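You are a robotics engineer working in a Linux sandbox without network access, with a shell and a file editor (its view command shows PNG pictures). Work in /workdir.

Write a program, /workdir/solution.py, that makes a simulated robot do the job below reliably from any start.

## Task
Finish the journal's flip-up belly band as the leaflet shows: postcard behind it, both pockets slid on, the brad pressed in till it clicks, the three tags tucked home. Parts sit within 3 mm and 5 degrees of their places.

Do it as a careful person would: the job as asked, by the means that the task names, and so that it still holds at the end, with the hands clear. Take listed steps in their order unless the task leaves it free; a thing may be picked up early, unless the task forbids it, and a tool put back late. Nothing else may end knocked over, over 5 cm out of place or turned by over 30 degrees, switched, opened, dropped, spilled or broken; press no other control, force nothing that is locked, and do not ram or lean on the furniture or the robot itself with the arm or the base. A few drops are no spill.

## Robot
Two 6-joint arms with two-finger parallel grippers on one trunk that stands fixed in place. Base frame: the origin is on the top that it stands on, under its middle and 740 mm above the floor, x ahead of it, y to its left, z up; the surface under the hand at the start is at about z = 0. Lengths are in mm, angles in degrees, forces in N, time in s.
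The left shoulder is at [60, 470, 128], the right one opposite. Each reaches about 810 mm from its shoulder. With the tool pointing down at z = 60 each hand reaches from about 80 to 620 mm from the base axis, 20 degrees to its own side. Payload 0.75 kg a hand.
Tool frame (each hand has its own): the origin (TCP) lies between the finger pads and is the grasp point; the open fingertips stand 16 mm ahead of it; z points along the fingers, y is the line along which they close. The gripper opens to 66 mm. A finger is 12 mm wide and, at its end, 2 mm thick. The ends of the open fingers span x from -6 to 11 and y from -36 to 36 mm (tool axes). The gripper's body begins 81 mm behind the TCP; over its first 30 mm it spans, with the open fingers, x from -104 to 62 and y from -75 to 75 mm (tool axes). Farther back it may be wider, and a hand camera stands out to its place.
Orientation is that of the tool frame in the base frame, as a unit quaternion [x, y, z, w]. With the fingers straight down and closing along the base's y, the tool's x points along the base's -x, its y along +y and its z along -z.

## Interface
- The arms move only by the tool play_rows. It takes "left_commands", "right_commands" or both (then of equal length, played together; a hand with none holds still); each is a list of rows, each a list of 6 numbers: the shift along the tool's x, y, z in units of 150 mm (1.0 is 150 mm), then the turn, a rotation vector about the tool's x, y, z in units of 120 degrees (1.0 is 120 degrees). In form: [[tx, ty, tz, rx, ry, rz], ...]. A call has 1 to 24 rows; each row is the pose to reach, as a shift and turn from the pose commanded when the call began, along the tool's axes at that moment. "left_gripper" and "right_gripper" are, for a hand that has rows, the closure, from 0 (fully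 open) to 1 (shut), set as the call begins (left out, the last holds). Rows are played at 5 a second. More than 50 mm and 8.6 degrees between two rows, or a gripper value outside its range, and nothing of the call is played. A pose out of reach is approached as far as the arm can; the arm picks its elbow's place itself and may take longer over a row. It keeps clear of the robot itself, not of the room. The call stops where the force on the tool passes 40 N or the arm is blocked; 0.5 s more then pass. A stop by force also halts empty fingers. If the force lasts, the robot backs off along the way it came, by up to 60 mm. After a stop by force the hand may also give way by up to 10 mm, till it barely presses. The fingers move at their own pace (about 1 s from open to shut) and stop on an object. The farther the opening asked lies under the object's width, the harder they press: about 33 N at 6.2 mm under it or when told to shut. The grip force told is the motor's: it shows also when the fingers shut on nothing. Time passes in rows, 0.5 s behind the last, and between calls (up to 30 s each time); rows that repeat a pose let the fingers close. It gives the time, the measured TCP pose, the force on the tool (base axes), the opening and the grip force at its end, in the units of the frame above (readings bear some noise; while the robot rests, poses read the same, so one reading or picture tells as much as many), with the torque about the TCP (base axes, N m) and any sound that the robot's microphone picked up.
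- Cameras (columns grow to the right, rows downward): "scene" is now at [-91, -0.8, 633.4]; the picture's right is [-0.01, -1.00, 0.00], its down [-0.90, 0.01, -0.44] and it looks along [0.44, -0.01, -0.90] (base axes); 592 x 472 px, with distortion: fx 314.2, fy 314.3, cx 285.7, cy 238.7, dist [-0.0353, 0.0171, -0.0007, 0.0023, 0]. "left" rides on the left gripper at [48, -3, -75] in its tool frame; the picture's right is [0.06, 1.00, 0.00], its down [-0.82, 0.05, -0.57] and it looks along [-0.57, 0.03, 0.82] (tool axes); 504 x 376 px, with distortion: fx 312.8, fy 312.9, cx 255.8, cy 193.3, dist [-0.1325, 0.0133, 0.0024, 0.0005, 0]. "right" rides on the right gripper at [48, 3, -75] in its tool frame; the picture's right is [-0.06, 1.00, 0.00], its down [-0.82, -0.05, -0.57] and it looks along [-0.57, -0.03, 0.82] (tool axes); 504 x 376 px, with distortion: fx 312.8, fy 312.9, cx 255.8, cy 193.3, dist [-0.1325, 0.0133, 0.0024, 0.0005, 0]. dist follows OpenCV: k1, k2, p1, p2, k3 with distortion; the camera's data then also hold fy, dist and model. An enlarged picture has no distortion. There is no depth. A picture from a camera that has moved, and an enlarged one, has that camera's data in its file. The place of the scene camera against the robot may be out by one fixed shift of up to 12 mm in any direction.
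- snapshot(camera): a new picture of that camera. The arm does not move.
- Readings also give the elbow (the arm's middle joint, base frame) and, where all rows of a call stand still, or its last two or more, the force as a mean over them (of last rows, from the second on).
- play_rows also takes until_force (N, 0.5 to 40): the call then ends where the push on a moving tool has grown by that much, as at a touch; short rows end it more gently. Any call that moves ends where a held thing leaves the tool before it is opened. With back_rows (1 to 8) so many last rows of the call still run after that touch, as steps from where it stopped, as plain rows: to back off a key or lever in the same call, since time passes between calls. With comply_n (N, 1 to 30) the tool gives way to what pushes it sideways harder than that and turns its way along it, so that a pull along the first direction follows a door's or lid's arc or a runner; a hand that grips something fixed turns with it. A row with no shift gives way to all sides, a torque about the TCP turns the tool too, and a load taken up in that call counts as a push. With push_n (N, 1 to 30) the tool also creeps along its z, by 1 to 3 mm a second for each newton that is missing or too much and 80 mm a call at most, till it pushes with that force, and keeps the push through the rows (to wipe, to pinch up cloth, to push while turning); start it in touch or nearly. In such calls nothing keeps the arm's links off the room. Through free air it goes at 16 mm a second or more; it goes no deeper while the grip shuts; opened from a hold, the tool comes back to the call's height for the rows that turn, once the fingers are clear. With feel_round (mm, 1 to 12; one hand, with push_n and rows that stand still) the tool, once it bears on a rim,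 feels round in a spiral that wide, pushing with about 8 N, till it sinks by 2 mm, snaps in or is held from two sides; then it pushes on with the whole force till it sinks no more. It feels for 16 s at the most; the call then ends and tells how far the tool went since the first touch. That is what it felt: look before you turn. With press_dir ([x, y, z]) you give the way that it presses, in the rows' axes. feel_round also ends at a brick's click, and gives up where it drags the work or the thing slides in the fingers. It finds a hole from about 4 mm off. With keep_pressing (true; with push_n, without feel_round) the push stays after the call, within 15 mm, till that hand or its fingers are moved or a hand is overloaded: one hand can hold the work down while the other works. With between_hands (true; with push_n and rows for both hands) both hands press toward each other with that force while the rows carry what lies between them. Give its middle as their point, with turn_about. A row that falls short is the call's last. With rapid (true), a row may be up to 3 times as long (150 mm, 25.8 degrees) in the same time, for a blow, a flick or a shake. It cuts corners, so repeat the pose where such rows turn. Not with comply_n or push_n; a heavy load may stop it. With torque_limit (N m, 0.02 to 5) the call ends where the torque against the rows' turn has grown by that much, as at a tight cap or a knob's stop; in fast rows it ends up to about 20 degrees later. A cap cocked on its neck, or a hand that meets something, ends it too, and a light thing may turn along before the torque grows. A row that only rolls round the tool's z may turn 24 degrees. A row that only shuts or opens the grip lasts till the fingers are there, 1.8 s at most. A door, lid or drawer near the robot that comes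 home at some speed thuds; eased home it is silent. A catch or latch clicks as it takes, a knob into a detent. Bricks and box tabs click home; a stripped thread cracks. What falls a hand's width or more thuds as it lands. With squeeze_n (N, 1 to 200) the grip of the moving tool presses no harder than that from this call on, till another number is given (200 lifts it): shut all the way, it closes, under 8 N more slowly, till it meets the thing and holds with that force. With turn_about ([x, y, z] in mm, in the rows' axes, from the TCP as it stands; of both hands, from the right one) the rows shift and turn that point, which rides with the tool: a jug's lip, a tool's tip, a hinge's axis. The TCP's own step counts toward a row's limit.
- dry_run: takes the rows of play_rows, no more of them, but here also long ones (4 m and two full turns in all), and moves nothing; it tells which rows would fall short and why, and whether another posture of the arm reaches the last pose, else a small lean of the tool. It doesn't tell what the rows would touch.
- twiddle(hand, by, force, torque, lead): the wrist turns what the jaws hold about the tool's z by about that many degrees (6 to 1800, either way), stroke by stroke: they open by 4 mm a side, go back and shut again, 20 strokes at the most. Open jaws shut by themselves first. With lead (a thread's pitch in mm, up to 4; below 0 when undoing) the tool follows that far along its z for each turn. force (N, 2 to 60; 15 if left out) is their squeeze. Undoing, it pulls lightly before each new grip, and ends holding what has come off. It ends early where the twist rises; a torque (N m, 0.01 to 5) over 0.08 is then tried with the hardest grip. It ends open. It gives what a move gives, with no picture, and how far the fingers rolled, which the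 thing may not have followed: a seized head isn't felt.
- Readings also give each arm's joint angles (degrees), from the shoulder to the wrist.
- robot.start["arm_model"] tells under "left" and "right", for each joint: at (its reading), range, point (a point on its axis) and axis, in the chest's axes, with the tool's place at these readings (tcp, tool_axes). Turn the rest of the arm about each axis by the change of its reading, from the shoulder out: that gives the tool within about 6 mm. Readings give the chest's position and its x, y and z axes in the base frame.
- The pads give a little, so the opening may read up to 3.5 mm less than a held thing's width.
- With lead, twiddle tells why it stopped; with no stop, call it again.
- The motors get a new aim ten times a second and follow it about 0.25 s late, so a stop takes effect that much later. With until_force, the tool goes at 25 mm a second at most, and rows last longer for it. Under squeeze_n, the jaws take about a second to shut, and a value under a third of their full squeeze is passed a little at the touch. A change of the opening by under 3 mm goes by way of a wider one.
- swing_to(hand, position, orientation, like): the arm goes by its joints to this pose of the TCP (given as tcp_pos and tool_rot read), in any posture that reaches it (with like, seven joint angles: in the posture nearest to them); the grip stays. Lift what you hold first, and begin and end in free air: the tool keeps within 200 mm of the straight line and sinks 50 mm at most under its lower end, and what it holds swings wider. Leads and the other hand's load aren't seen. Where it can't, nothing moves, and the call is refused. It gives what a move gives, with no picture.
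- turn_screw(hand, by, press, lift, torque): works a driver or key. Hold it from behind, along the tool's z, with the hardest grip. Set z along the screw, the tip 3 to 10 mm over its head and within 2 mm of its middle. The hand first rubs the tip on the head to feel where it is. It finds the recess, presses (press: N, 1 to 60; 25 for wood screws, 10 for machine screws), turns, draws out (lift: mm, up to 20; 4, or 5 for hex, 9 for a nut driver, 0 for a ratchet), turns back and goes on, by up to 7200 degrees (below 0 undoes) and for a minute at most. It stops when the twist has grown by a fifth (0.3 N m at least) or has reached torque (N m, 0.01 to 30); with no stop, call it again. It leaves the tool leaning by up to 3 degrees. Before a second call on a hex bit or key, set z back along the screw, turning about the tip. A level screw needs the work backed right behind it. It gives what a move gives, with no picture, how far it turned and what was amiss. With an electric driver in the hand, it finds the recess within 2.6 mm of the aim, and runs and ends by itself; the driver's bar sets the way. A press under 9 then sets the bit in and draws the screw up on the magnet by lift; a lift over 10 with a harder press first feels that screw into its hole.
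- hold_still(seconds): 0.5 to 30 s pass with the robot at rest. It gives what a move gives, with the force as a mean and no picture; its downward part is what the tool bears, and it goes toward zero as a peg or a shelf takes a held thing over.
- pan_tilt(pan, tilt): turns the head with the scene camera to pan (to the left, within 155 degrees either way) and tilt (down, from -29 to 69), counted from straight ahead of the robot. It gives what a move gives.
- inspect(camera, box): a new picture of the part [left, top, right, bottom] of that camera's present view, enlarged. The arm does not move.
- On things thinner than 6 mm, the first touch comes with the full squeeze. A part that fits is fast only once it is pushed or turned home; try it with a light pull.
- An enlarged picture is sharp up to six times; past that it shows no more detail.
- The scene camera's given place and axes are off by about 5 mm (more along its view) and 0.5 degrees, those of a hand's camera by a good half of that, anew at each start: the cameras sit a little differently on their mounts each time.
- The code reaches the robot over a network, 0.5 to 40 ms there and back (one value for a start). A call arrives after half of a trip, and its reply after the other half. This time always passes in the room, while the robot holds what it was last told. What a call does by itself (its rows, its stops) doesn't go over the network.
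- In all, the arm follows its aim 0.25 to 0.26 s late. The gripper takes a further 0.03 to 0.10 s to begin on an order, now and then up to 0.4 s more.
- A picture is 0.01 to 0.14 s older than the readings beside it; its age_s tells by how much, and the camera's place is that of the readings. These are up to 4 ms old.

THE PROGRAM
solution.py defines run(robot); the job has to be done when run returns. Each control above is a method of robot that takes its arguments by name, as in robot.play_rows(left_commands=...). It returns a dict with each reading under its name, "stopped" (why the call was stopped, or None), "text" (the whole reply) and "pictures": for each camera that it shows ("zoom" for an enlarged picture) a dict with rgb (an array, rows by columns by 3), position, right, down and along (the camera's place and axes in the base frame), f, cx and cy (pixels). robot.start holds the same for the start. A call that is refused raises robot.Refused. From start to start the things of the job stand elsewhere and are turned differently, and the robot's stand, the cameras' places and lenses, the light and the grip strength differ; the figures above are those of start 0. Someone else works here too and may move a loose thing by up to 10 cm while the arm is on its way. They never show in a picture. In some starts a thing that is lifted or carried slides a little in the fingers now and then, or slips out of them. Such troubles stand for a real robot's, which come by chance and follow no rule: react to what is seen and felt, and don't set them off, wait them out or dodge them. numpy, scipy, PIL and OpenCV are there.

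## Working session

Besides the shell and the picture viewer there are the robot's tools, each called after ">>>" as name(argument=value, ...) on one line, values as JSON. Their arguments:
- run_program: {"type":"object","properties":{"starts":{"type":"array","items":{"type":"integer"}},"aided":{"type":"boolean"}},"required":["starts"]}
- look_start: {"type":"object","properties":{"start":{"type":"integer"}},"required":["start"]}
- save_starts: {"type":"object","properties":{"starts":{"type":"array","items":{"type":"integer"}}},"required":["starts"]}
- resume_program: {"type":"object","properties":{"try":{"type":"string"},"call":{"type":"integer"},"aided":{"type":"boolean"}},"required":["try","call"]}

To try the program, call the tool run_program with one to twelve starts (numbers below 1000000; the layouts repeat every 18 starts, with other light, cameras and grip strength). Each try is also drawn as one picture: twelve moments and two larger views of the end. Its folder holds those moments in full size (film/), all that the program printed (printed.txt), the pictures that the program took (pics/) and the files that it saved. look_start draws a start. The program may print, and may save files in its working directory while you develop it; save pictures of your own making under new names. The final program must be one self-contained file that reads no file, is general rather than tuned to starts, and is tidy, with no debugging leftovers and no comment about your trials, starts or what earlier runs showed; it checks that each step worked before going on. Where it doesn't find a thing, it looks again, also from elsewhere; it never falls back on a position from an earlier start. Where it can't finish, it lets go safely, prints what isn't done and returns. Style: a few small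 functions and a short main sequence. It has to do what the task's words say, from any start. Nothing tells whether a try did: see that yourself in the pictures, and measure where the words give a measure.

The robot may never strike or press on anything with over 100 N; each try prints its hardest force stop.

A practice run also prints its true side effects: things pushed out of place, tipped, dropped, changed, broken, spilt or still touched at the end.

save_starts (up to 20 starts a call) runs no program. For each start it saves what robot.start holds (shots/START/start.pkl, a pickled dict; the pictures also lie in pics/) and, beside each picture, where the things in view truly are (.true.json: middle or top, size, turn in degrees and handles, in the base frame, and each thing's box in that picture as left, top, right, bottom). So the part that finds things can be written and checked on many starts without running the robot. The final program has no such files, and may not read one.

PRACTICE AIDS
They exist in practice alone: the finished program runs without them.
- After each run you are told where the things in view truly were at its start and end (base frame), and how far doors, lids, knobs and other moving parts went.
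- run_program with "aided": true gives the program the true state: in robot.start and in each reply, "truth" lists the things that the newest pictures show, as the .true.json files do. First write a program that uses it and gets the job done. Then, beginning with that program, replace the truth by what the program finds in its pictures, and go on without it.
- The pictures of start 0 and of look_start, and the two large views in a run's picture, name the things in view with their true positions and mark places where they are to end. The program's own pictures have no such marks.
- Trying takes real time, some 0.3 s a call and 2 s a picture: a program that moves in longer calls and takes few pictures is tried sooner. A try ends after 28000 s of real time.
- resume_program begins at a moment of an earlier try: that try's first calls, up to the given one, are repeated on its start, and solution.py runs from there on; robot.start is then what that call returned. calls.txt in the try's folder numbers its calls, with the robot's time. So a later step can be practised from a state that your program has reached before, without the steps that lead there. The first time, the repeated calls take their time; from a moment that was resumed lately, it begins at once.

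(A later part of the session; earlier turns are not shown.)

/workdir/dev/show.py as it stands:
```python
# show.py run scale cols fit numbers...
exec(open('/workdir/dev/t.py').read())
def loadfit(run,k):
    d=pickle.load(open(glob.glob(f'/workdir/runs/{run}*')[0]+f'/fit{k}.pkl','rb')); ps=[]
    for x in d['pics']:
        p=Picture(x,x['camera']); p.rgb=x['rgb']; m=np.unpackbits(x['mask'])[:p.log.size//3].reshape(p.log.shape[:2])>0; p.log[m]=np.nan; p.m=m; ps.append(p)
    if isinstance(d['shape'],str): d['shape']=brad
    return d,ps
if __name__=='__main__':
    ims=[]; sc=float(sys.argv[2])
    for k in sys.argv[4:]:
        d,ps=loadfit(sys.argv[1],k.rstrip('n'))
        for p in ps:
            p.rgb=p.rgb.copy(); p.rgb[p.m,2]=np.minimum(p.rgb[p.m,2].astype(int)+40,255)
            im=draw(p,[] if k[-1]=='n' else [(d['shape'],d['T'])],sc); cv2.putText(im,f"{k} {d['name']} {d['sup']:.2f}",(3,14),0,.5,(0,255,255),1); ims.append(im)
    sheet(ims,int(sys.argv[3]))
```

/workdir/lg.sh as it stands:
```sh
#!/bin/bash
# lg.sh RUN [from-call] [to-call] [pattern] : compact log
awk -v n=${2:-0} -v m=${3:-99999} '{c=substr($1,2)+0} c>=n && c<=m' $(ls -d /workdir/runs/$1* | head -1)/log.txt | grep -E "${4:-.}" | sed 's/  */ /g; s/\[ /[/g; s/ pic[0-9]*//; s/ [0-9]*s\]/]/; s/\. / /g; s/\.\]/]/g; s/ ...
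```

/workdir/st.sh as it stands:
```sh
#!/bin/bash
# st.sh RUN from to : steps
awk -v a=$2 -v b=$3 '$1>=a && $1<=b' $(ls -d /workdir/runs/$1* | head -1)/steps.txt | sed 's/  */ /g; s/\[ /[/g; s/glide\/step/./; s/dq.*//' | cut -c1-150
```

```bash
cd /workdir; ./lg.sh 052_start133 0 700 'LOOK|CHECK|observe journal|look_for journal|true open|true rose|PRINT' | sed 's/ d \[.*//' | grep -v 'true rose.*[34][0-9].0\] -' | head -90; ./lg.sh 052_start133 1200 1300 'look_for journal'
```

```text
[8] fit0 look_for journal sup 0.74 at [217.8 75 4.9 -95.3 -0.8 1.8]
[22] CHECKPOINT get_ready
[38] fit20 look_for journal sup 0.92 at [221.4 75.3 -2.9 -95 0.7 -1.9]
[38] CHECKPOINT left
[52] fit29 look_for journal sup 0.73 at [217.7 74.9 0 -95.3 0 0 ]
[52] CHECKPOINT right
[54] fit30 look_for journal sup 0.92 at [221.4 75.3 -2.9 -95 0.7 -1.9]
[61] true open journal [256.0, 65.0, 14.0] -95.0 0 [0.0, 28.0]
[62] fit31 look_for journal sup 0.71 at [249.5 69.3 -0.6 -95.3 -0 0.2]
[88] fit41 observe journal sup 0.79 at [247.2 67.4 3.1 -96.3 -0 0.2]
[105] fit44 observe journal sup 0.77 at [251.9 69.3 0.9 -95.2 0.7 -1.2]
[105] fit45 observe journal sup 0.96 at [258.8 69.4 -0.1 -95.2 0.9 -1.2]
[105] fit46 observe journal sup 0.96 at [258.8 69.4 -0.1 -95.2 0.9 -1.2]
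[126] fit55 observe journal sup 0.98 at [260.7 68.8 -0 -95.1 0.9 -1.2]
[141] fit58 observe journal sup 0.97 at [259.5 69.6 0.7 -95.1 1 -1.2]
[142] LOOK postcard [-0.4 -0.8 -0.9 0.2 -0.4 -0 ]
[143] CHECKPOINT postcard
[145] fit60 look_for journal sup 0.72 at [249.4 69.3 -0.5 -95.3 -0.1 0.2]
[147] fit61 look_for journal sup 0.93 at [254 69.8 -3.9 -94.9 0.6 -2 ]
[163] fit63 look_for journal sup 0.73 at [249.4 69.3 -0.5 -95.3 -0.1 0.2]
[164] CHECKPOINT band
[166] fit65 look_for journal sup 0.92 at [254 69.8 -3.9 -94.9 0.6 -1.9]
[193] fit73 observe journal sup 0.99 at [253.4 68.3 -6.7 -95.4 0.6 -1.9]
[200] fit75 observe journal sup 0.83 at [258.5 67.4 -7 -95.4 0.6 -2 ]
[206] fit77 observe journal sup 0.96 at [258.4 68 -5.8 -95.4 0.6 -2 ]
[210] true rose pocket [131.0, 16.0, 29.0] -95.0 1 [24.0, 35.0]
[211] fit79 observe journal sup 0.98 at [257.9 68 -5.3 -95.5 0.6 -2 ]
[214] fit81 observe journal sup 0.82 at [257.9 68.8 -3.4 -95.3 0.6 -1.9]
[217] fit83 observe journal sup 0.83 at [259.6 69.1 -2 -95.3 0.6 -1.9]
[219] true open journal [256.0, 66.0, 14.0] -95.0 0 [0.0, 28.0]
[220] fit85 observe journal sup 0.83 at [259.5 70.3 -0.1 -95.1 0.6 -1.9]
[222] true open journal [257.0, 66.0, 14.0] -95.0 0 [0.0, 28.0]
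[223] fit87 observe journal sup 0.75 at [260.4 70.6 1.5 -95.1 0.6 -1.9]
[223] fit88 observe journal sup 0.78 at [260.3 70.6 1.6 -95.1 0.7 -1.9]
[223] fit89 observe journal sup 0.82 at [260.3 70.6 1.6 -95.1 0.7 -1.9]
[223] fit90 observe journal sup 0.84 at [260.2 70.6 1.8 -95.1 0.8 -1.9]
[223] fit91 observe journal sup 0.83 at [260.1 70.6 1.8 -95.1 0.9 -1.9]
[232] true rose pocket [301.0, 2.0, 29.0] -95.0 0 [24.0, 34.0]
[233] fit97 observe journal sup 0.83 at [260.8 70.8 2 -95.2 0.6 -1.9]
[239] fit98 observe journal sup 0.90 at [257 71.1 2.2 -94.6 1.1 -1.8]
[241] LOOK rose pocket [-0.7 -0.2 0.7 0.1 0.8 -0.3]
[242] CHECKPOINT rose
[244] fit102 look_for journal sup 0.92 at [254.7 70.6 -4 -94.8 0.7 -1.9]
[269] fit108 observe journal sup 0.88 at [254 69.2 -6.6 -95.2 0.7 -1.9]
[275] fit110 observe journal sup 0.70 at [257.7 68.8 -6.7 -95.1 0.7 -1.9]
[275] fit111 observe journal sup 0.79 at [259.5 68.7 -6.8 -95.3 0.6 -1.9]
[275] fit112 observe journal sup 0.78 at [259.5 68.7 -6.8 -95.3 0.6 -1.9]
[275] fit113 observe journal sup 0.77 at [259.6 68.7 -6.9 -95.3 0.5 -1.9]
[275] fit114 observe journal sup 0.76 at [259.5 68.7 -6.9 -95.2 0.5 -1.9]
[284] fit116 observe journal sup 0.96 at [257.5 69 -5.8 -95.3 0.7 -1.9]
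[289] fit118 observe journal sup 0.99 at [258.5 69.2 -5.3 -95.2 0.7 -1.9]
[292] fit120 observe journal sup 0.76 at [258.6 69.6 -3.4 -95.1 0.7 -1.9]
[292] fit121 observe journal sup 0.77 at [258.6 69.6 -3.5 -95.1 0.6 -1.9]
[292] fit122 observe journal sup 0.76 at [258.6 69.6 -3.5 -95.1 0.6 -1.8]
[292] fit123 observe journal sup 0.76 at [258.7 69.6 -3.6 -95.1 0.5 -1.8]
[292] fit124 observe journal sup 0.76 at [258.7 69.6 -3.6 -95.1 0.5 -1.8]
[295] fit126 observe journal sup 0.83 at [260.3 69.9 -1.9 -95.2 0.7 -1.9]
[297] true rose pocket [301.0, 2.0, 29.0] -95.0 0 [24.0, 34.0]
[298] fit128 observe journal sup 0.81 at [259.7 70 -1.8 -95.2 0.7 -1.9]
[304] fit129 observe journal sup 0.83 at [255.7 70.8 -0.8 -94.9 1.5 -2 ]
[306] LOOK blue pocket [-0.5 1.4 -0.4 0 -0 0.2]
[307] CHECKPOINT blue
[309] fit133 look_for journal sup 0.74 at [250.1 70.1 -0.6 -95.2 -0.1 0.2]
[311] fit134 observe journal sup 0.76 at [252.1 70.7 0.4 -95 0.8 -1.2]
[311] fit135 observe journal sup 0.95 at [259.7 70.3 -0.1 -95 0.9 -1.3]
[311] fit136 observe journal sup 0.95 at [259.7 70.3 -0.1 -94.9 0.9 -1.3]
[313] LOOK postcard [-0.8 -0.4 -0.1 0.4 -0.6 -0.1]
[314] CHECKPOINT postcard2
[316] fit138 look_for journal sup 0.71 at [250.2 70.2 -0.7 -95.2 -0 0.2]
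[318] fit139 observe journal sup 0.92 at [256.7 70.6 1.2 -94.6 1.1 -1.5]
[321] LOOK rose pocket [-1 0.1 1.6 -0 1.5 -0.5]
[322] CHECKPOINT rose2
[324] fit148 look_for journal sup 0.93 at [254.6 70.6 -3.9 -94.8 0.7 -1.9]
[416] fit174 observe journal sup 0.12 at [254.3 70.6 -8.9 -96.1 0.7 -1.9]
[416] fit175 observe journal sup 0.12 at [254.2 70.4 -9.6 -96.2 0.7 -1.9]
[416] fit176 observe journal sup 0.12 at [254.3 70.4 -9.6 -96.3 0.7 -1.9]
[416] fit177 observe journal sup 0.74 at [265 72.7 1.7 -95.6 0.6 -1.8]
[416] fit178 observe journal sup 0.73 at [265 72.7 1.7 -95.6 0.6 -1.7]
[421] fit180 observe journal sup 0.69 at [265.2 72.6 1.9 -95.5 0.6 -1.7]
[421] fit181 observe journal sup 0.69 at [265.2 72.6 1.9 -95.5 0.6 -1.7]
[421] fit182 observe journal sup 0.69 at [265.2 72.6 1.9 -95.5 0.5 -1.7]
[421] fit183 observe journal sup 0.71 at [265.2 72.5 2 -95.6 0.5 -1.6]
[421] fit184 observe journal sup 0.69 at [265.2 72.6 2 -95.5 0.5 -1.6]
[438] true open journal [258.0, 67.0, 14.0] -95.0 0 [0.0, 28.0]
[438] true rose pocket [302.0, 3.0, 29.0] -95.0 0 [24.0, 34.0]
[438] fit185 observe journal sup 0.59 at [265.6 74.1 1.2 -95.7 0.6 -1.7]
[438] fit186 observe journal sup 0.58 at [265.6 74.1 1.2 -95.7 0.6 -1.7]
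[438] fit187 observe journal sup 0.59 at [265.6 74.1 1.2 -95.7 0.6 -1.7]
[438] fit188 observe journal sup 0.59 at [265.6 74 1.3 -95.7 0.6 -1.7]
[438] fit189 observe journal sup 0.59 at [265.6 74.1 1.3 -95.7 0.6 -1.7]
```

```bash
cd /workdir; python dev/show.py 052_start133 1.0 2 0 20; ./lg.sh 052_start135 0 9999 'LOOK|CHECK|look_for journal|true open|true dotted|PRINT|WHERE|green' | sed 's/ d \[.*//' | head -120
```

```text
[8] fit0 look_for journal sup 0.92 at [232.2 54.2 7.1 -97.5 0.1 -0.5]
[22] CHECKPOINT get_ready
[37] fit16 look_for journal sup 0.92 at [232.2 54.2 0 -97.5 -0 -0 ]
[37] CHECKPOINT left
[50] true open journal [279.0, 130.0, 14.0] -97.0 0 [0.0, 28.0]
[51] fit25 look_for journal sup 0.94 at [275.6 125.6 0.3 -97.6 0 -0 ]
[51] PRINT the journal has been moved
[51] WHERE Trouble calibrate
[63] fit32 look_for journal sup 0.92 at [275.6 125.6 0.3 -97.6 0 -0 ]
[63] CHECKPOINT right
[65] fit33 look_for journal sup 0.93 at [275.6 125.6 0.3 -97.6 0 -0 ]
[72] true open journal [279.0, 108.0, 14.0] -97.0 0 [0.0, 28.0]
[73] fit34 look_for journal sup 0.94 at [274.8 103.4 0.4 -97.8 0 -0.1]
[115] LOOK postcard [-0.7 -0.2 -0.5 0 -0.7 -0.1]
[117] CHECKPOINT postcard
[119] fit46 look_for journal sup 0.92 at [274.8 103.4 0.3 -97.8 0 -0.1]
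[121] fit47 look_for journal sup 0.92 at [274.8 103.4 0.3 -97.8 0 -0 ]
[137] fit49 look_for journal sup 0.92 at [274.8 103.5 0.3 -97.8 0 -0 ]
[138] CHECKPOINT band
[140] fit51 look_for journal sup 0.92 at [274.8 103.4 0.4 -97.8 0 -0 ]
[214] LOOK rose pocket [-0.4 0.6 0.4 -0.1 0.2 -0.1]
[216] CHECKPOINT rose
[218] fit92 look_for journal sup 0.93 at [275.1 103.8 0.3 -97.7 0 -0 ]
[279] LOOK blue pocket [-0 0.6 -0.4 0.1 -0 -0.1]
[281] CHECKPOINT blue
[283] fit113 look_for journal sup 0.92 at [275.2 103.4 0.3 -97.6 0 -0 ]
[287] LOOK postcard [-0.6 -0.4 -0.6 0 -0.9 0 ]
[289] CHECKPOINT postcard2
[291] fit116 look_for journal sup 0.92 at [275.2 103.5 0.3 -97.6 0 -0 ]
[296] LOOK rose pocket [-0.6 0.5 0.4 -0 0.3 -0 ]
[298] CHECKPOINT rose2
[300] fit122 look_for journal sup 0.92 at [275.2 103.4 0.3 -97.6 0 -0 ]
[324] PRINT the right hand has met something
[324] WHERE Trouble finish/press_brad/pick_up_brad/take/glide/step
[329] fit128 look_for journal sup 0.93 at [275.2 103.5 0.3 -97.6 0 -0 ]
[365] true dotted [229.0, -250.0, 20.0] -90.0 0 [15.0, 26.0]
[394] CHECKPOINT brad
[396] fit139 look_for journal sup 0.92 at [275.1 103.5 0.3 -97.6 0 -0 ]
[479] LOOK kraft tag [1.2 -0.3 -0.1 0.6 -2 1.1]
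[480] CHECKPOINT kraft
[482] fit163 look_for journal sup 0.93 at [275.1 103.5 0.4 -97.6 0 -0 ]
[560] LOOK striped tag [-0.1 -0.9 -1.2 0.2 -1.6 2.2]
[561] CHECKPOINT striped
[563] fit187 look_for journal sup 0.92 at [275.2 103.5 0.4 -97.6 0 -0 ]
[587] true dotted [229.0, -249.0, 44.0] -90.0 0 [39.0, 50.0]
[590] true dotted [157.0, -152.0, 28.0] -135.0 0 [23.0, 33.0]
[600] true dotted [157.0, -152.0, 20.0] -135.0 0 [15.0, 26.0]
[621] true dotted [156.0, -151.0, 46.0] -135.0 0 [40.0, 51.0]
[625] true dotted [234.0, 251.0, 42.0] -97.0 1 [36.0, 48.0]
[626] fit199 observe green pocket sup 0.85 at [227.2 181.1 16.4 81.7 0.9 -0.1]
[630] true dotted [237.0, 248.0, 31.0] -97.0 1 [26.0, 37.0]
[631] true dotted [237.0, 248.0, 31.0] -97.0 1 [25.0, 37.0]
[631] fit201 observe green pocket sup 0.80 at [226.8 181.2 16.9 81.3 0.9 -0 ]
[640] true dotted [235.0, 236.0, 27.0] -97.0 1 [21.0, 33.0]
[641] fit203 observe green pocket sup 0.95 at [227.3 181.9 16.3 82.8 1 -0.1]
[643] fit205 observe green pocket sup 0.95 at [227.4 181.7 16.1 82.8 1 -0.2]
[645] true open journal [281.0, 96.0, 14.0] -96.0 0 [0.0, 28.0]
[645] true dotted [235.0, 220.0, 27.0] -97.0 2 [20.0, 34.0]
[646] fit207 observe green pocket sup 0.26 at [229 182.3 16.1 81.9 0.9 -0.1]
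[646] fit208 observe green pocket sup 0.40 at [229.1 177.9 14.9 83.2 0.8 -0.1]
[646] fit209 observe green pocket sup 0.40 at [229.3 177.8 14.7 83.1 0.7 -0.1]
[646] fit210 observe green pocket sup 0.41 at [230.7 172.2 11.7 83.1 0.4 -0.2]
[646] fit211 observe green pocket sup 0.45 at [231.5 171.7 10.7 83.1 0.6 -0.5]
[647] fit212 observe green pocket sup 0.29 at [181.1 207.7 16 83.2 0.9 -0.7]
[647] fit213 observe green pocket sup 0.34 at [172.9 208.9 16.7 82.9 1.1 -1.7]
[647] fit214 observe green pocket sup 0.33 at [172.8 208.9 16.8 82.9 1.4 -1.7]
[647] fit215 observe green pocket sup 0.38 at [172.4 209.3 17.7 81.9 2.7 -1.7]
[647] fit216 observe green pocket sup 0.36 at [172.3 209.3 17.8 82.2 2.5 -1.6]
[647] PRINT the green pocket is not where it was
[647] WHERE Trouble finish/place_part/slide_home/_si/sight/observe
[648] true dotted [235.0, 219.0, 27.0] -97.0 2 [20.0, 34.0]
[654] true open journal [281.0, 91.0, 14.0] -96.0 0 [0.0, 28.0]
[654] true dotted [234.0, 214.0, 27.0] -96.0 2 [21.0, 34.0]
[655] fit218 look_for journal sup 0.86 at [276.9 87.2 0.1 -96.4 0 -0 ]
[660] fit221 observe green pocket sup 0.71 at [227.4 164.1 13.7 83.6 1.3 -0.1]
[682] true dotted [234.0, 231.0, 51.0] -97.0 2 [45.0, 58.0]
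[685] true dotted [234.0, 234.0, 39.0] -96.0 0 [34.0, 45.0]
[686] fit225 observe green pocket sup 0.84 at [227.4 163.6 14.3 83.8 1.2 -0.3]
[690] true dotted [235.0, 232.0, 30.0] -96.0 1 [24.0, 35.0]
[691] fit227 observe green pocket sup 0.99 at [227.3 163.5 14.2 83.7 1.2 -0.3]
[697] PRINT the left arm was stopped (stopped in row 2 (left hand): the held thing
[697] WHERE Trouble finish/place_part/start_tag/lean/glide/step/_pl/play
[703] true dotted [235.0, 232.0, 20.0] -96.0 23 [0.0, 40.0]
[704] fit228 look_for journal sup 0.90 at [276.8 87.1 0.3 -96.4 0 -0.1]
[728] true dotted [233.0, 232.0, 44.0] -97.0 23 [24.0, 64.0]
[732] true dotted [234.0, 234.0, 40.0] -96.0 1 [34.0, 47.0]
[733] fit238 observe green pocket sup 0.95 at [227.4 163.8 14.7 83.8 1 -0.2]
[737] true dotted [235.0, 231.0, 30.0] -95.0 1 [23.0, 36.0]
[738] true dotted [235.0, 231.0, 29.0] -95.0 1 [23.0, 36.0]
[738] fit240 observe green pocket sup 0.83 at [227.3 164 14.7 84.2 1 -0.1]
[748] true dotted [234.0, 220.0, 27.0] -95.0 3 [20.0, 34.0]
[749] fit242 observe green pocket sup 0.80 at [227.3 164.7 14.6 83.5 0.9 -0.1]
[751] fit244 observe green pocket sup 0.85 at [227.1 164.9 14.7 83.2 0.9 -0 ]
[753] true open journal [283.0, 77.0, 14.0] -95.0 0 [0.0, 28.0]
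[753] true dotted [235.0, 205.0, 27.0] -95.0 3 [20.0, 34.0]
[754] fit246 observe green pocket sup 0.22 at [229.2 164 14.8 84.1 0.9 0 ]
[754] fit247 observe green pocket sup 0.26 at [229.2 163.8 14.8 84.2 0.9 -0 ]
[754] fit248 observe green pocket sup 0.24 at [229.2 164 14.8 84.1 1 -0 ]
[754] fit249 observe green pocket sup 0.39 at [229 158.4 11 85.7 0.8 1.1]
[754] fit250 observe green pocket sup 0.42 at [229 158.1 10.3 85.6 0.7 1.4]
[755] true dotted [235.0, 204.0, 27.0] -95.0 3 [20.0, 34.0]
[755] fit251 observe green pocket sup 0.18 at [186.9 185.6 14.8 84.4 0.9 -0.1]
[755] fit252 observe green pocket sup 0.27 at [181.8 186.5 16.9 85.4 1.2 -3.7]
[755] fit253 observe green pocket sup 0.26 at [181.8 186.3 16.9 85.7 1.5 -3.8]
[755] fit254 observe green pocket sup 0.28 at [181.8 185.8 17.1 85.3 4.1 -4.2]
[755] fit255 observe green pocket sup 0.29 at [181.7 185.8 17.2 85.3 4.4 -4.2]
[757] true open journal [285.0, 63.0, 14.0] -94.0 0 [0.0, 28.0]
[757] true dotted [235.0, 189.0, 27.0] -95.0 3 [19.0, 34.0]
[758] fit257 observe green pocket sup 0.14 at [231 158.2 10.3 85.4 0.7 1.4]
[758] fit258 observe green pocket sup 0.16 at [230.8 158.4 10.3 85.8 0.7 1.4]
[758] fit259 observe green pocket sup 0.17 at [230.8 158.3 10.3 85.9 0.7 1.4]
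[758] fit260 observe green pocket sup 0.16 at [231.2 158.2 10.3 84.7 0.7 1.4]
[758] fit261 observe green pocket sup 0.14 at [231.2 158.7 10.3 84.8 0.7 1.4]
[759] fit262 observe green pocket sup 0.02 at [205.1 181.8 10.4 89.8 0.7 1.3]
[759] fit263 observe green pocket sup 0.23 at [205.7 186.2 11.8 90.5 1.4 -1.4]
[759] fit264 observe green pocket sup 0.23 at [205.4 186.3 11.7 88.5 2.4 -1.6]
[759] fit265 observe green pocket sup 0.26 at [206.4 191 10.8 86.1 3.7 -1.8]
[759] fit266 observe green pocket sup 0.18 at [205.5 189.7 11 87 3.5 -1.8]
[759] PRINT the green pocket is not where it was
[759] WHERE Trouble finish/place_part/slide_home/_si/sight/observe
```

View /workdir/pics/a.png

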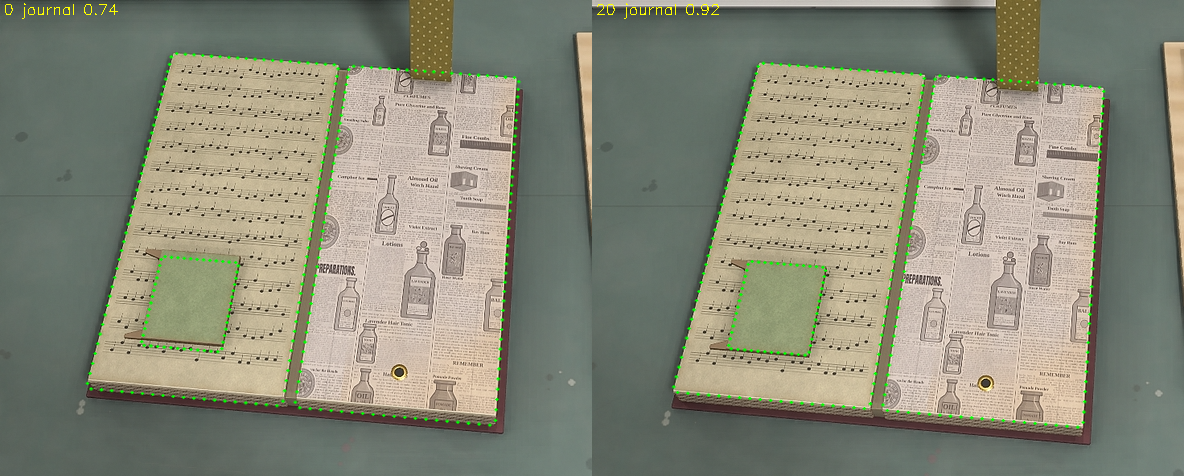

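```bash
cd /workdir; ./lg.sh 052_start135 620 646 'rel |check dotted|true dotted' ; ./st.sh 052_start135 626 646; ./lg.sh 052_start135 730 756 'rel |check dotted|true dotted' ; ./st.sh 052_start135 739 756; ./lg.sh 052_start131 0 9999 'rel dotted|true dotted|PRINT|true open' | tail -32
```

```text
[621] true dotted [156.0, -151.0, 46.0] -135.0 0 [40.0, 51.0]
[621] fit197 check dotted tag sup 0.96 at [147.1 -154.5 39.1 44.2 0.6 0.4] d [0.3 0.2 -0.8 -0.7 0.5 -0.2]
[625] true dotted [234.0, 251.0, 42.0] -97.0 1 [36.0, 48.0]
[625] fit198 check dotted tag sup 0.93 at [233.2 246.5 37.6 82.5 -0.5 0.1] d [-0.3 0.1 0.4 0.4 -0.1 0.2]
[626] rel dotted tag [51.2 3.4 16.4 0.8 -1.4 0.2] start_tag
[630] true dotted [237.0, 248.0, 31.0] -97.0 1 [26.0, 37.0]
[630] fit200 check dotted tag sup 0.81 at [236.3 243.8 26.8 81.4 0.1 -0.3] d [0.1 -0 -0.1 -0.5 -0.2 -0.5]
[631] true dotted [237.0, 248.0, 31.0] -97.0 1 [25.0, 37.0]
[631] rel dotted tag [49.2 0 5.1 0.1 -0.8 -0.3] start_tag
[640] true dotted [235.0, 236.0, 27.0] -97.0 1 [21.0, 33.0]
[640] fit202 check dotted tag sup 0.89 at [234.1 231.3 22.7 83.3 -0.2 0.3] d [-0.2 -0.3 1.5 -0.5 0.3 2 ]
[641] rel dotted tag [35.8 -0.5 1.4 0.5 -1.1 0.5] start_tag
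[642] fit204 check dotted tag sup 0.86 at [233.7 231.3 23.1 83.2 0.1 0.3] d [-0.4 0 0.4 -0.3 0.1 -0.1]
[643] rel dotted tag [35.8 -0.1 2.1 0.4 -0.9 0.5] slide_home
[645] true dotted [235.0, 220.0, 27.0] -97.0 2 [20.0, 34.0]
[645] fit206 check dotted tag sup 0.88 at [233.4 215 22.7 84.3 1.1 0.3] d [0.6 -0.1 0.8 -0.7 0.7 1.3]
627 l . at [236. 272.6 38.3 -7.6 -19.7 0.5] w 13.9 g 13 F [0. -0.1 1.3] err [-1.4 -0.6 -1.5] 
628 l . at [237.9 272.6 35.4 -8.2 -19.7 0.9] w 13.9 g 13 F [-1.7 1.6 1.6] err [-0.7 0.1 -0.9] 
629 l . at [239.6 271.2 32.5 -8.4 -19.8 0.8] w 13.9 g 12 F [-0.6 -0.1 0.3] err [-0.3 -0.8 -0.4] 
632 l . at [239.2 271.7 30. -8.6 -19.5 1.4] w 13.9 g 12 F [-0.5 3.2 -0.7] err [-0.3 1.4 -1.2] 
633 l . at [239.3 271.2 30.4 -8.5 -19.5 1.3] w 13.9 g 12 F [-1.2 3.2 -0.9] err [-0.2 0.9 -0.8] 
634 l . at [238. 271. 29.8 -8.7 -19.4 1.9] w 13.9 g 13 F [-1.3 3.5 0.2] err [-1.5 0.7 -1.4] 
635 l . at [239.6 269.9 31.6 -8.6 -19.6 1.3] w 13.9 g 12 F [-0.6 -0.3 -2.8] err [0.1 -0.4 0.4] 
636 l . at [239.6 268.7 28.5 -8.3 -19.7 1.2] w 13.9 g 14 F [0.7 0.3 3.8] err [0.2 -1.1 0.8] 
637 l . at [238.5 266. 27.4 -8.6 -19.3 1.7] w 14.0 g 12 F [-1.2 4.8 0.7] err [-0.3 0.1 -0.4] 
638 l . at [237.5 262.1 27.9 -8.5 -19.3 1.7] w 14.0 g 13 F [-1.9 2.7 0.6] err [-0.7 0.2 0.1] 
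639 l . at [237.6 258.8 27.3 -8.8 -19.4 1.7] w 14.0 g 13 F [-2.3 3.9 2.4] err [0. 0.8 -0.6] 
644 l slide_home/move at [236.7 242.5 26. -8.8 -20.1 1.4] w 14.6 g 14 F [-2.2 10.3 7.4]
[732] true dotted [234.0, 234.0, 40.0] -96.0 1 [34.0, 47.0]
[732] fit237 check dotted tag sup 0.86 at [233.8 230.8 35.8 83.4 -0.2 0.5] d [-0.3 -0 0.5 -0.6 0.4 -0.2]
[733] rel dotted tag [52.9 0.9 16.5 -0.4 -1.1 0.7] start_tag
[737] true dotted [235.0, 231.0, 30.0] -95.0 1 [23.0, 36.0]
[737] fit239 check dotted tag sup 0.80 at [234.7 227.2 24.3 83.9 -1.5 -0.4] d [0.1 -0.1 -0.5 0.9 -0.3 0.2]
[738] true dotted [235.0, 231.0, 29.0] -95.0 1 [23.0, 36.0]
[738] rel dotted tag [49.5 -0.9 4.9 -0.3 -2.4 -0.3] start_tag
[748] true dotted [234.0, 220.0, 27.0] -95.0 3 [20.0, 34.0]
[748] fit241 check dotted tag sup 0.84 at [233 216.1 21.6 84.7 0.2 1 ] d [0.1 -0.7 2.1 -1 1.3 1.1]
[749] rel dotted tag [37.6 0.1 2.1 1.2 -0.7 1.1] start_tag
[750] fit243 check dotted tag sup 0.89 at [232.9 216.2 22.1 84.4 1.5 0.9] d [-0.1 0 0.5 -1.3 0 -0.4]
[751] rel dotted tag [37.5 0.3 2.4 1.1 0.6 0.9] slide_home
[753] true dotted [235.0, 205.0, 27.0] -95.0 3 [20.0, 34.0]
[753] fit245 check dotted tag sup 0.82 at [233.1 200.1 22.1 84.6 1.6 0.8] d [0.4 -0.2 1.1 -1 0.8 1.1]
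[755] true dotted [235.0, 204.0, 27.0] -95.0 3 [20.0, 34.0]
[755] rel dotted tag [28.1 -0.6 6.6 -1 0.8 -0.5] slide_home
739 l . at [235.6 253.8 31. -5.1 0.7 0.9] w 13.6 g 13 F [1.4 -2.9 -0.7] err [0.2 0.1 1.2] 
740 l . at [234.9 254.8 29.1 -5.2 1. 1.2] w 13.6 g 13 F [-2.9 3.1 1.3] err [-0.6 1.1 -0.7] 
741 l . at [235.5 253.7 29.9 -5.1 1.1 1.2] w 13.6 g 13 F [0.3 1.8 -0.1] err [0.1 -0. 0.1] 
742 l . at [235.9 252.4 27.5 -5.6 0.7 0.8] w 13.7 g 13 F [1.3 -1. 2.6] err [0.6 -0.8 1.2] 
743 l . at [234.9 250.2 25.6 -5.5 1.1 1.3] w 13.7 g 13 F [-0.6 2.7 1.8] err [-0.1 1. -0.7] 
744 l . at [234.2 248.9 25.8 -5.5 1. 1.3] w 14.0 g 13 F [-0.6 3.3 1.6] err [-0.5 1.2 -0.2] 
745 l . at [234.3 246.5 26.4 -5.5 0.9 1.2] w 13.9 g 14 F [-2. 3.5 -0.5] err [-0.2 1.2 -0. ] 
746 l . at [234.5 245.1 26.4 -5.6 1. 1.2] w 13.9 g 13 F [-1.5 5.4 1.5] err [0.3 1.3 -0. ] 
747 l . at [235. 244.2 26.5 -5.8 0.9 1.4] w 13.9 g 13 F [-2.3 7.5 3.2] err [0.8 2.9 0.1] 
752 l slide_home/move at [235.1 228.3 26. -6.7 0.2 2.5] w 14.0 g 13 F [-1.5 9.9 9.6]
756 l slide_home/move at [235.5 212.5 24.1 -5.6 0.3 3.5] w 14.5 g 15 F [-2.5 12.5 13.5]
[184] true open journal [252.0, 74.0, 14.0] -98.0 0 [0.0, 28.0]
[343] true open journal [252.0, 73.0, 14.0] -98.0 0 [0.0, 28.0]
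[452] true open journal [252.0, 74.0, 14.0] -98.0 0 [0.0, 28.0]
[502] true dotted [236.0, -257.0, 43.0] -88.0 0 [37.0, 48.0]
[505] true dotted [165.0, -162.0, 30.0] -133.0 0 [24.0, 35.0]
[516] true dotted [165.0, -161.0, 20.0] -133.0 0 [15.0, 26.0]
[539] true dotted [165.0, -161.0, 47.0] -133.0 0 [41.0, 52.0]
[543] true dotted [210.0, 218.0, 42.0] -97.0 1 [36.0, 48.0]
[544] rel dotted tag [52.3 2.7 16.8 1.1 -1.5 0.1] start_tag
[548] true dotted [212.0, 216.0, 31.0] -98.0 1 [25.0, 37.0]
[549] rel dotted tag [50.1 0.3 4.7 0.2 -1.4 -1 ] start_tag
[558] true dotted [211.0, 201.0, 27.0] -99.0 2 [20.0, 34.0]
[559] rel dotted tag [35.1 -0.7 1.7 0.1 0.1 0.3] start_tag
[561] rel dotted tag [35.3 -0.5 1.9 -0.4 0.7 0.2] slide_home
[563] true open journal [253.0, 61.0, 14.0] -97.0 0 [0.0, 28.0]
[563] true dotted [209.0, 183.0, 27.0] -98.0 2 [21.0, 34.0]
[565] rel dotted tag [31.7 -0.4 3.9 -0.5 -0.9 -0.1] slide_home
[567] true open journal [254.0, 50.0, 14.0] -96.0 0 [0.0, 28.0]
[567] true dotted [208.0, 166.0, 27.0] -98.0 2 [21.0, 34.0]
[568] rel dotted tag [20.3 -4.7 -5.1 0.3 3 -1 ] slide_home
[568] PRINT the dotted tag drags the green pocket along
[575] true dotted [208.0, 165.0, 27.0] -98.0 0 [22.0, 33.0]
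[594] true dotted [207.0, 165.0, 27.0] -98.0 1 [22.0, 33.0]
[595] rel dotted tag [23.1 -1.2 2.2 -1.3 -1.7 0.1] slide_home
[597] true dotted [205.0, 147.0, 28.0] -97.0 1 [22.0, 33.0]
[598] true dotted [205.0, 147.0, 27.0] -97.0 1 [22.0, 33.0]
[598] rel dotted tag [5.8 -1.4 0.6 0.2 -1.6 -2.1] slide_home
[605] true dotted [205.0, 142.0, 28.0] -97.0 1 [22.0, 34.0]
[606] rel dotted tag [0.5 -0.5 2.7 -0.3 -0.7 0.9] slide_home
[617] true dotted [204.0, 141.0, 27.0] -96.0 0 [22.0, 33.0]
[644] PRINT The belly band is finished.
[644] PRINT END fern 0.7,1.4,0,0; rose -0.8,-0.5,0,0; blue -0.5,0.0,0,0; brass 0.2,-0.2,0,0; kraft 0.2,0.0,0,0; striped -1.5,0.4,0
```

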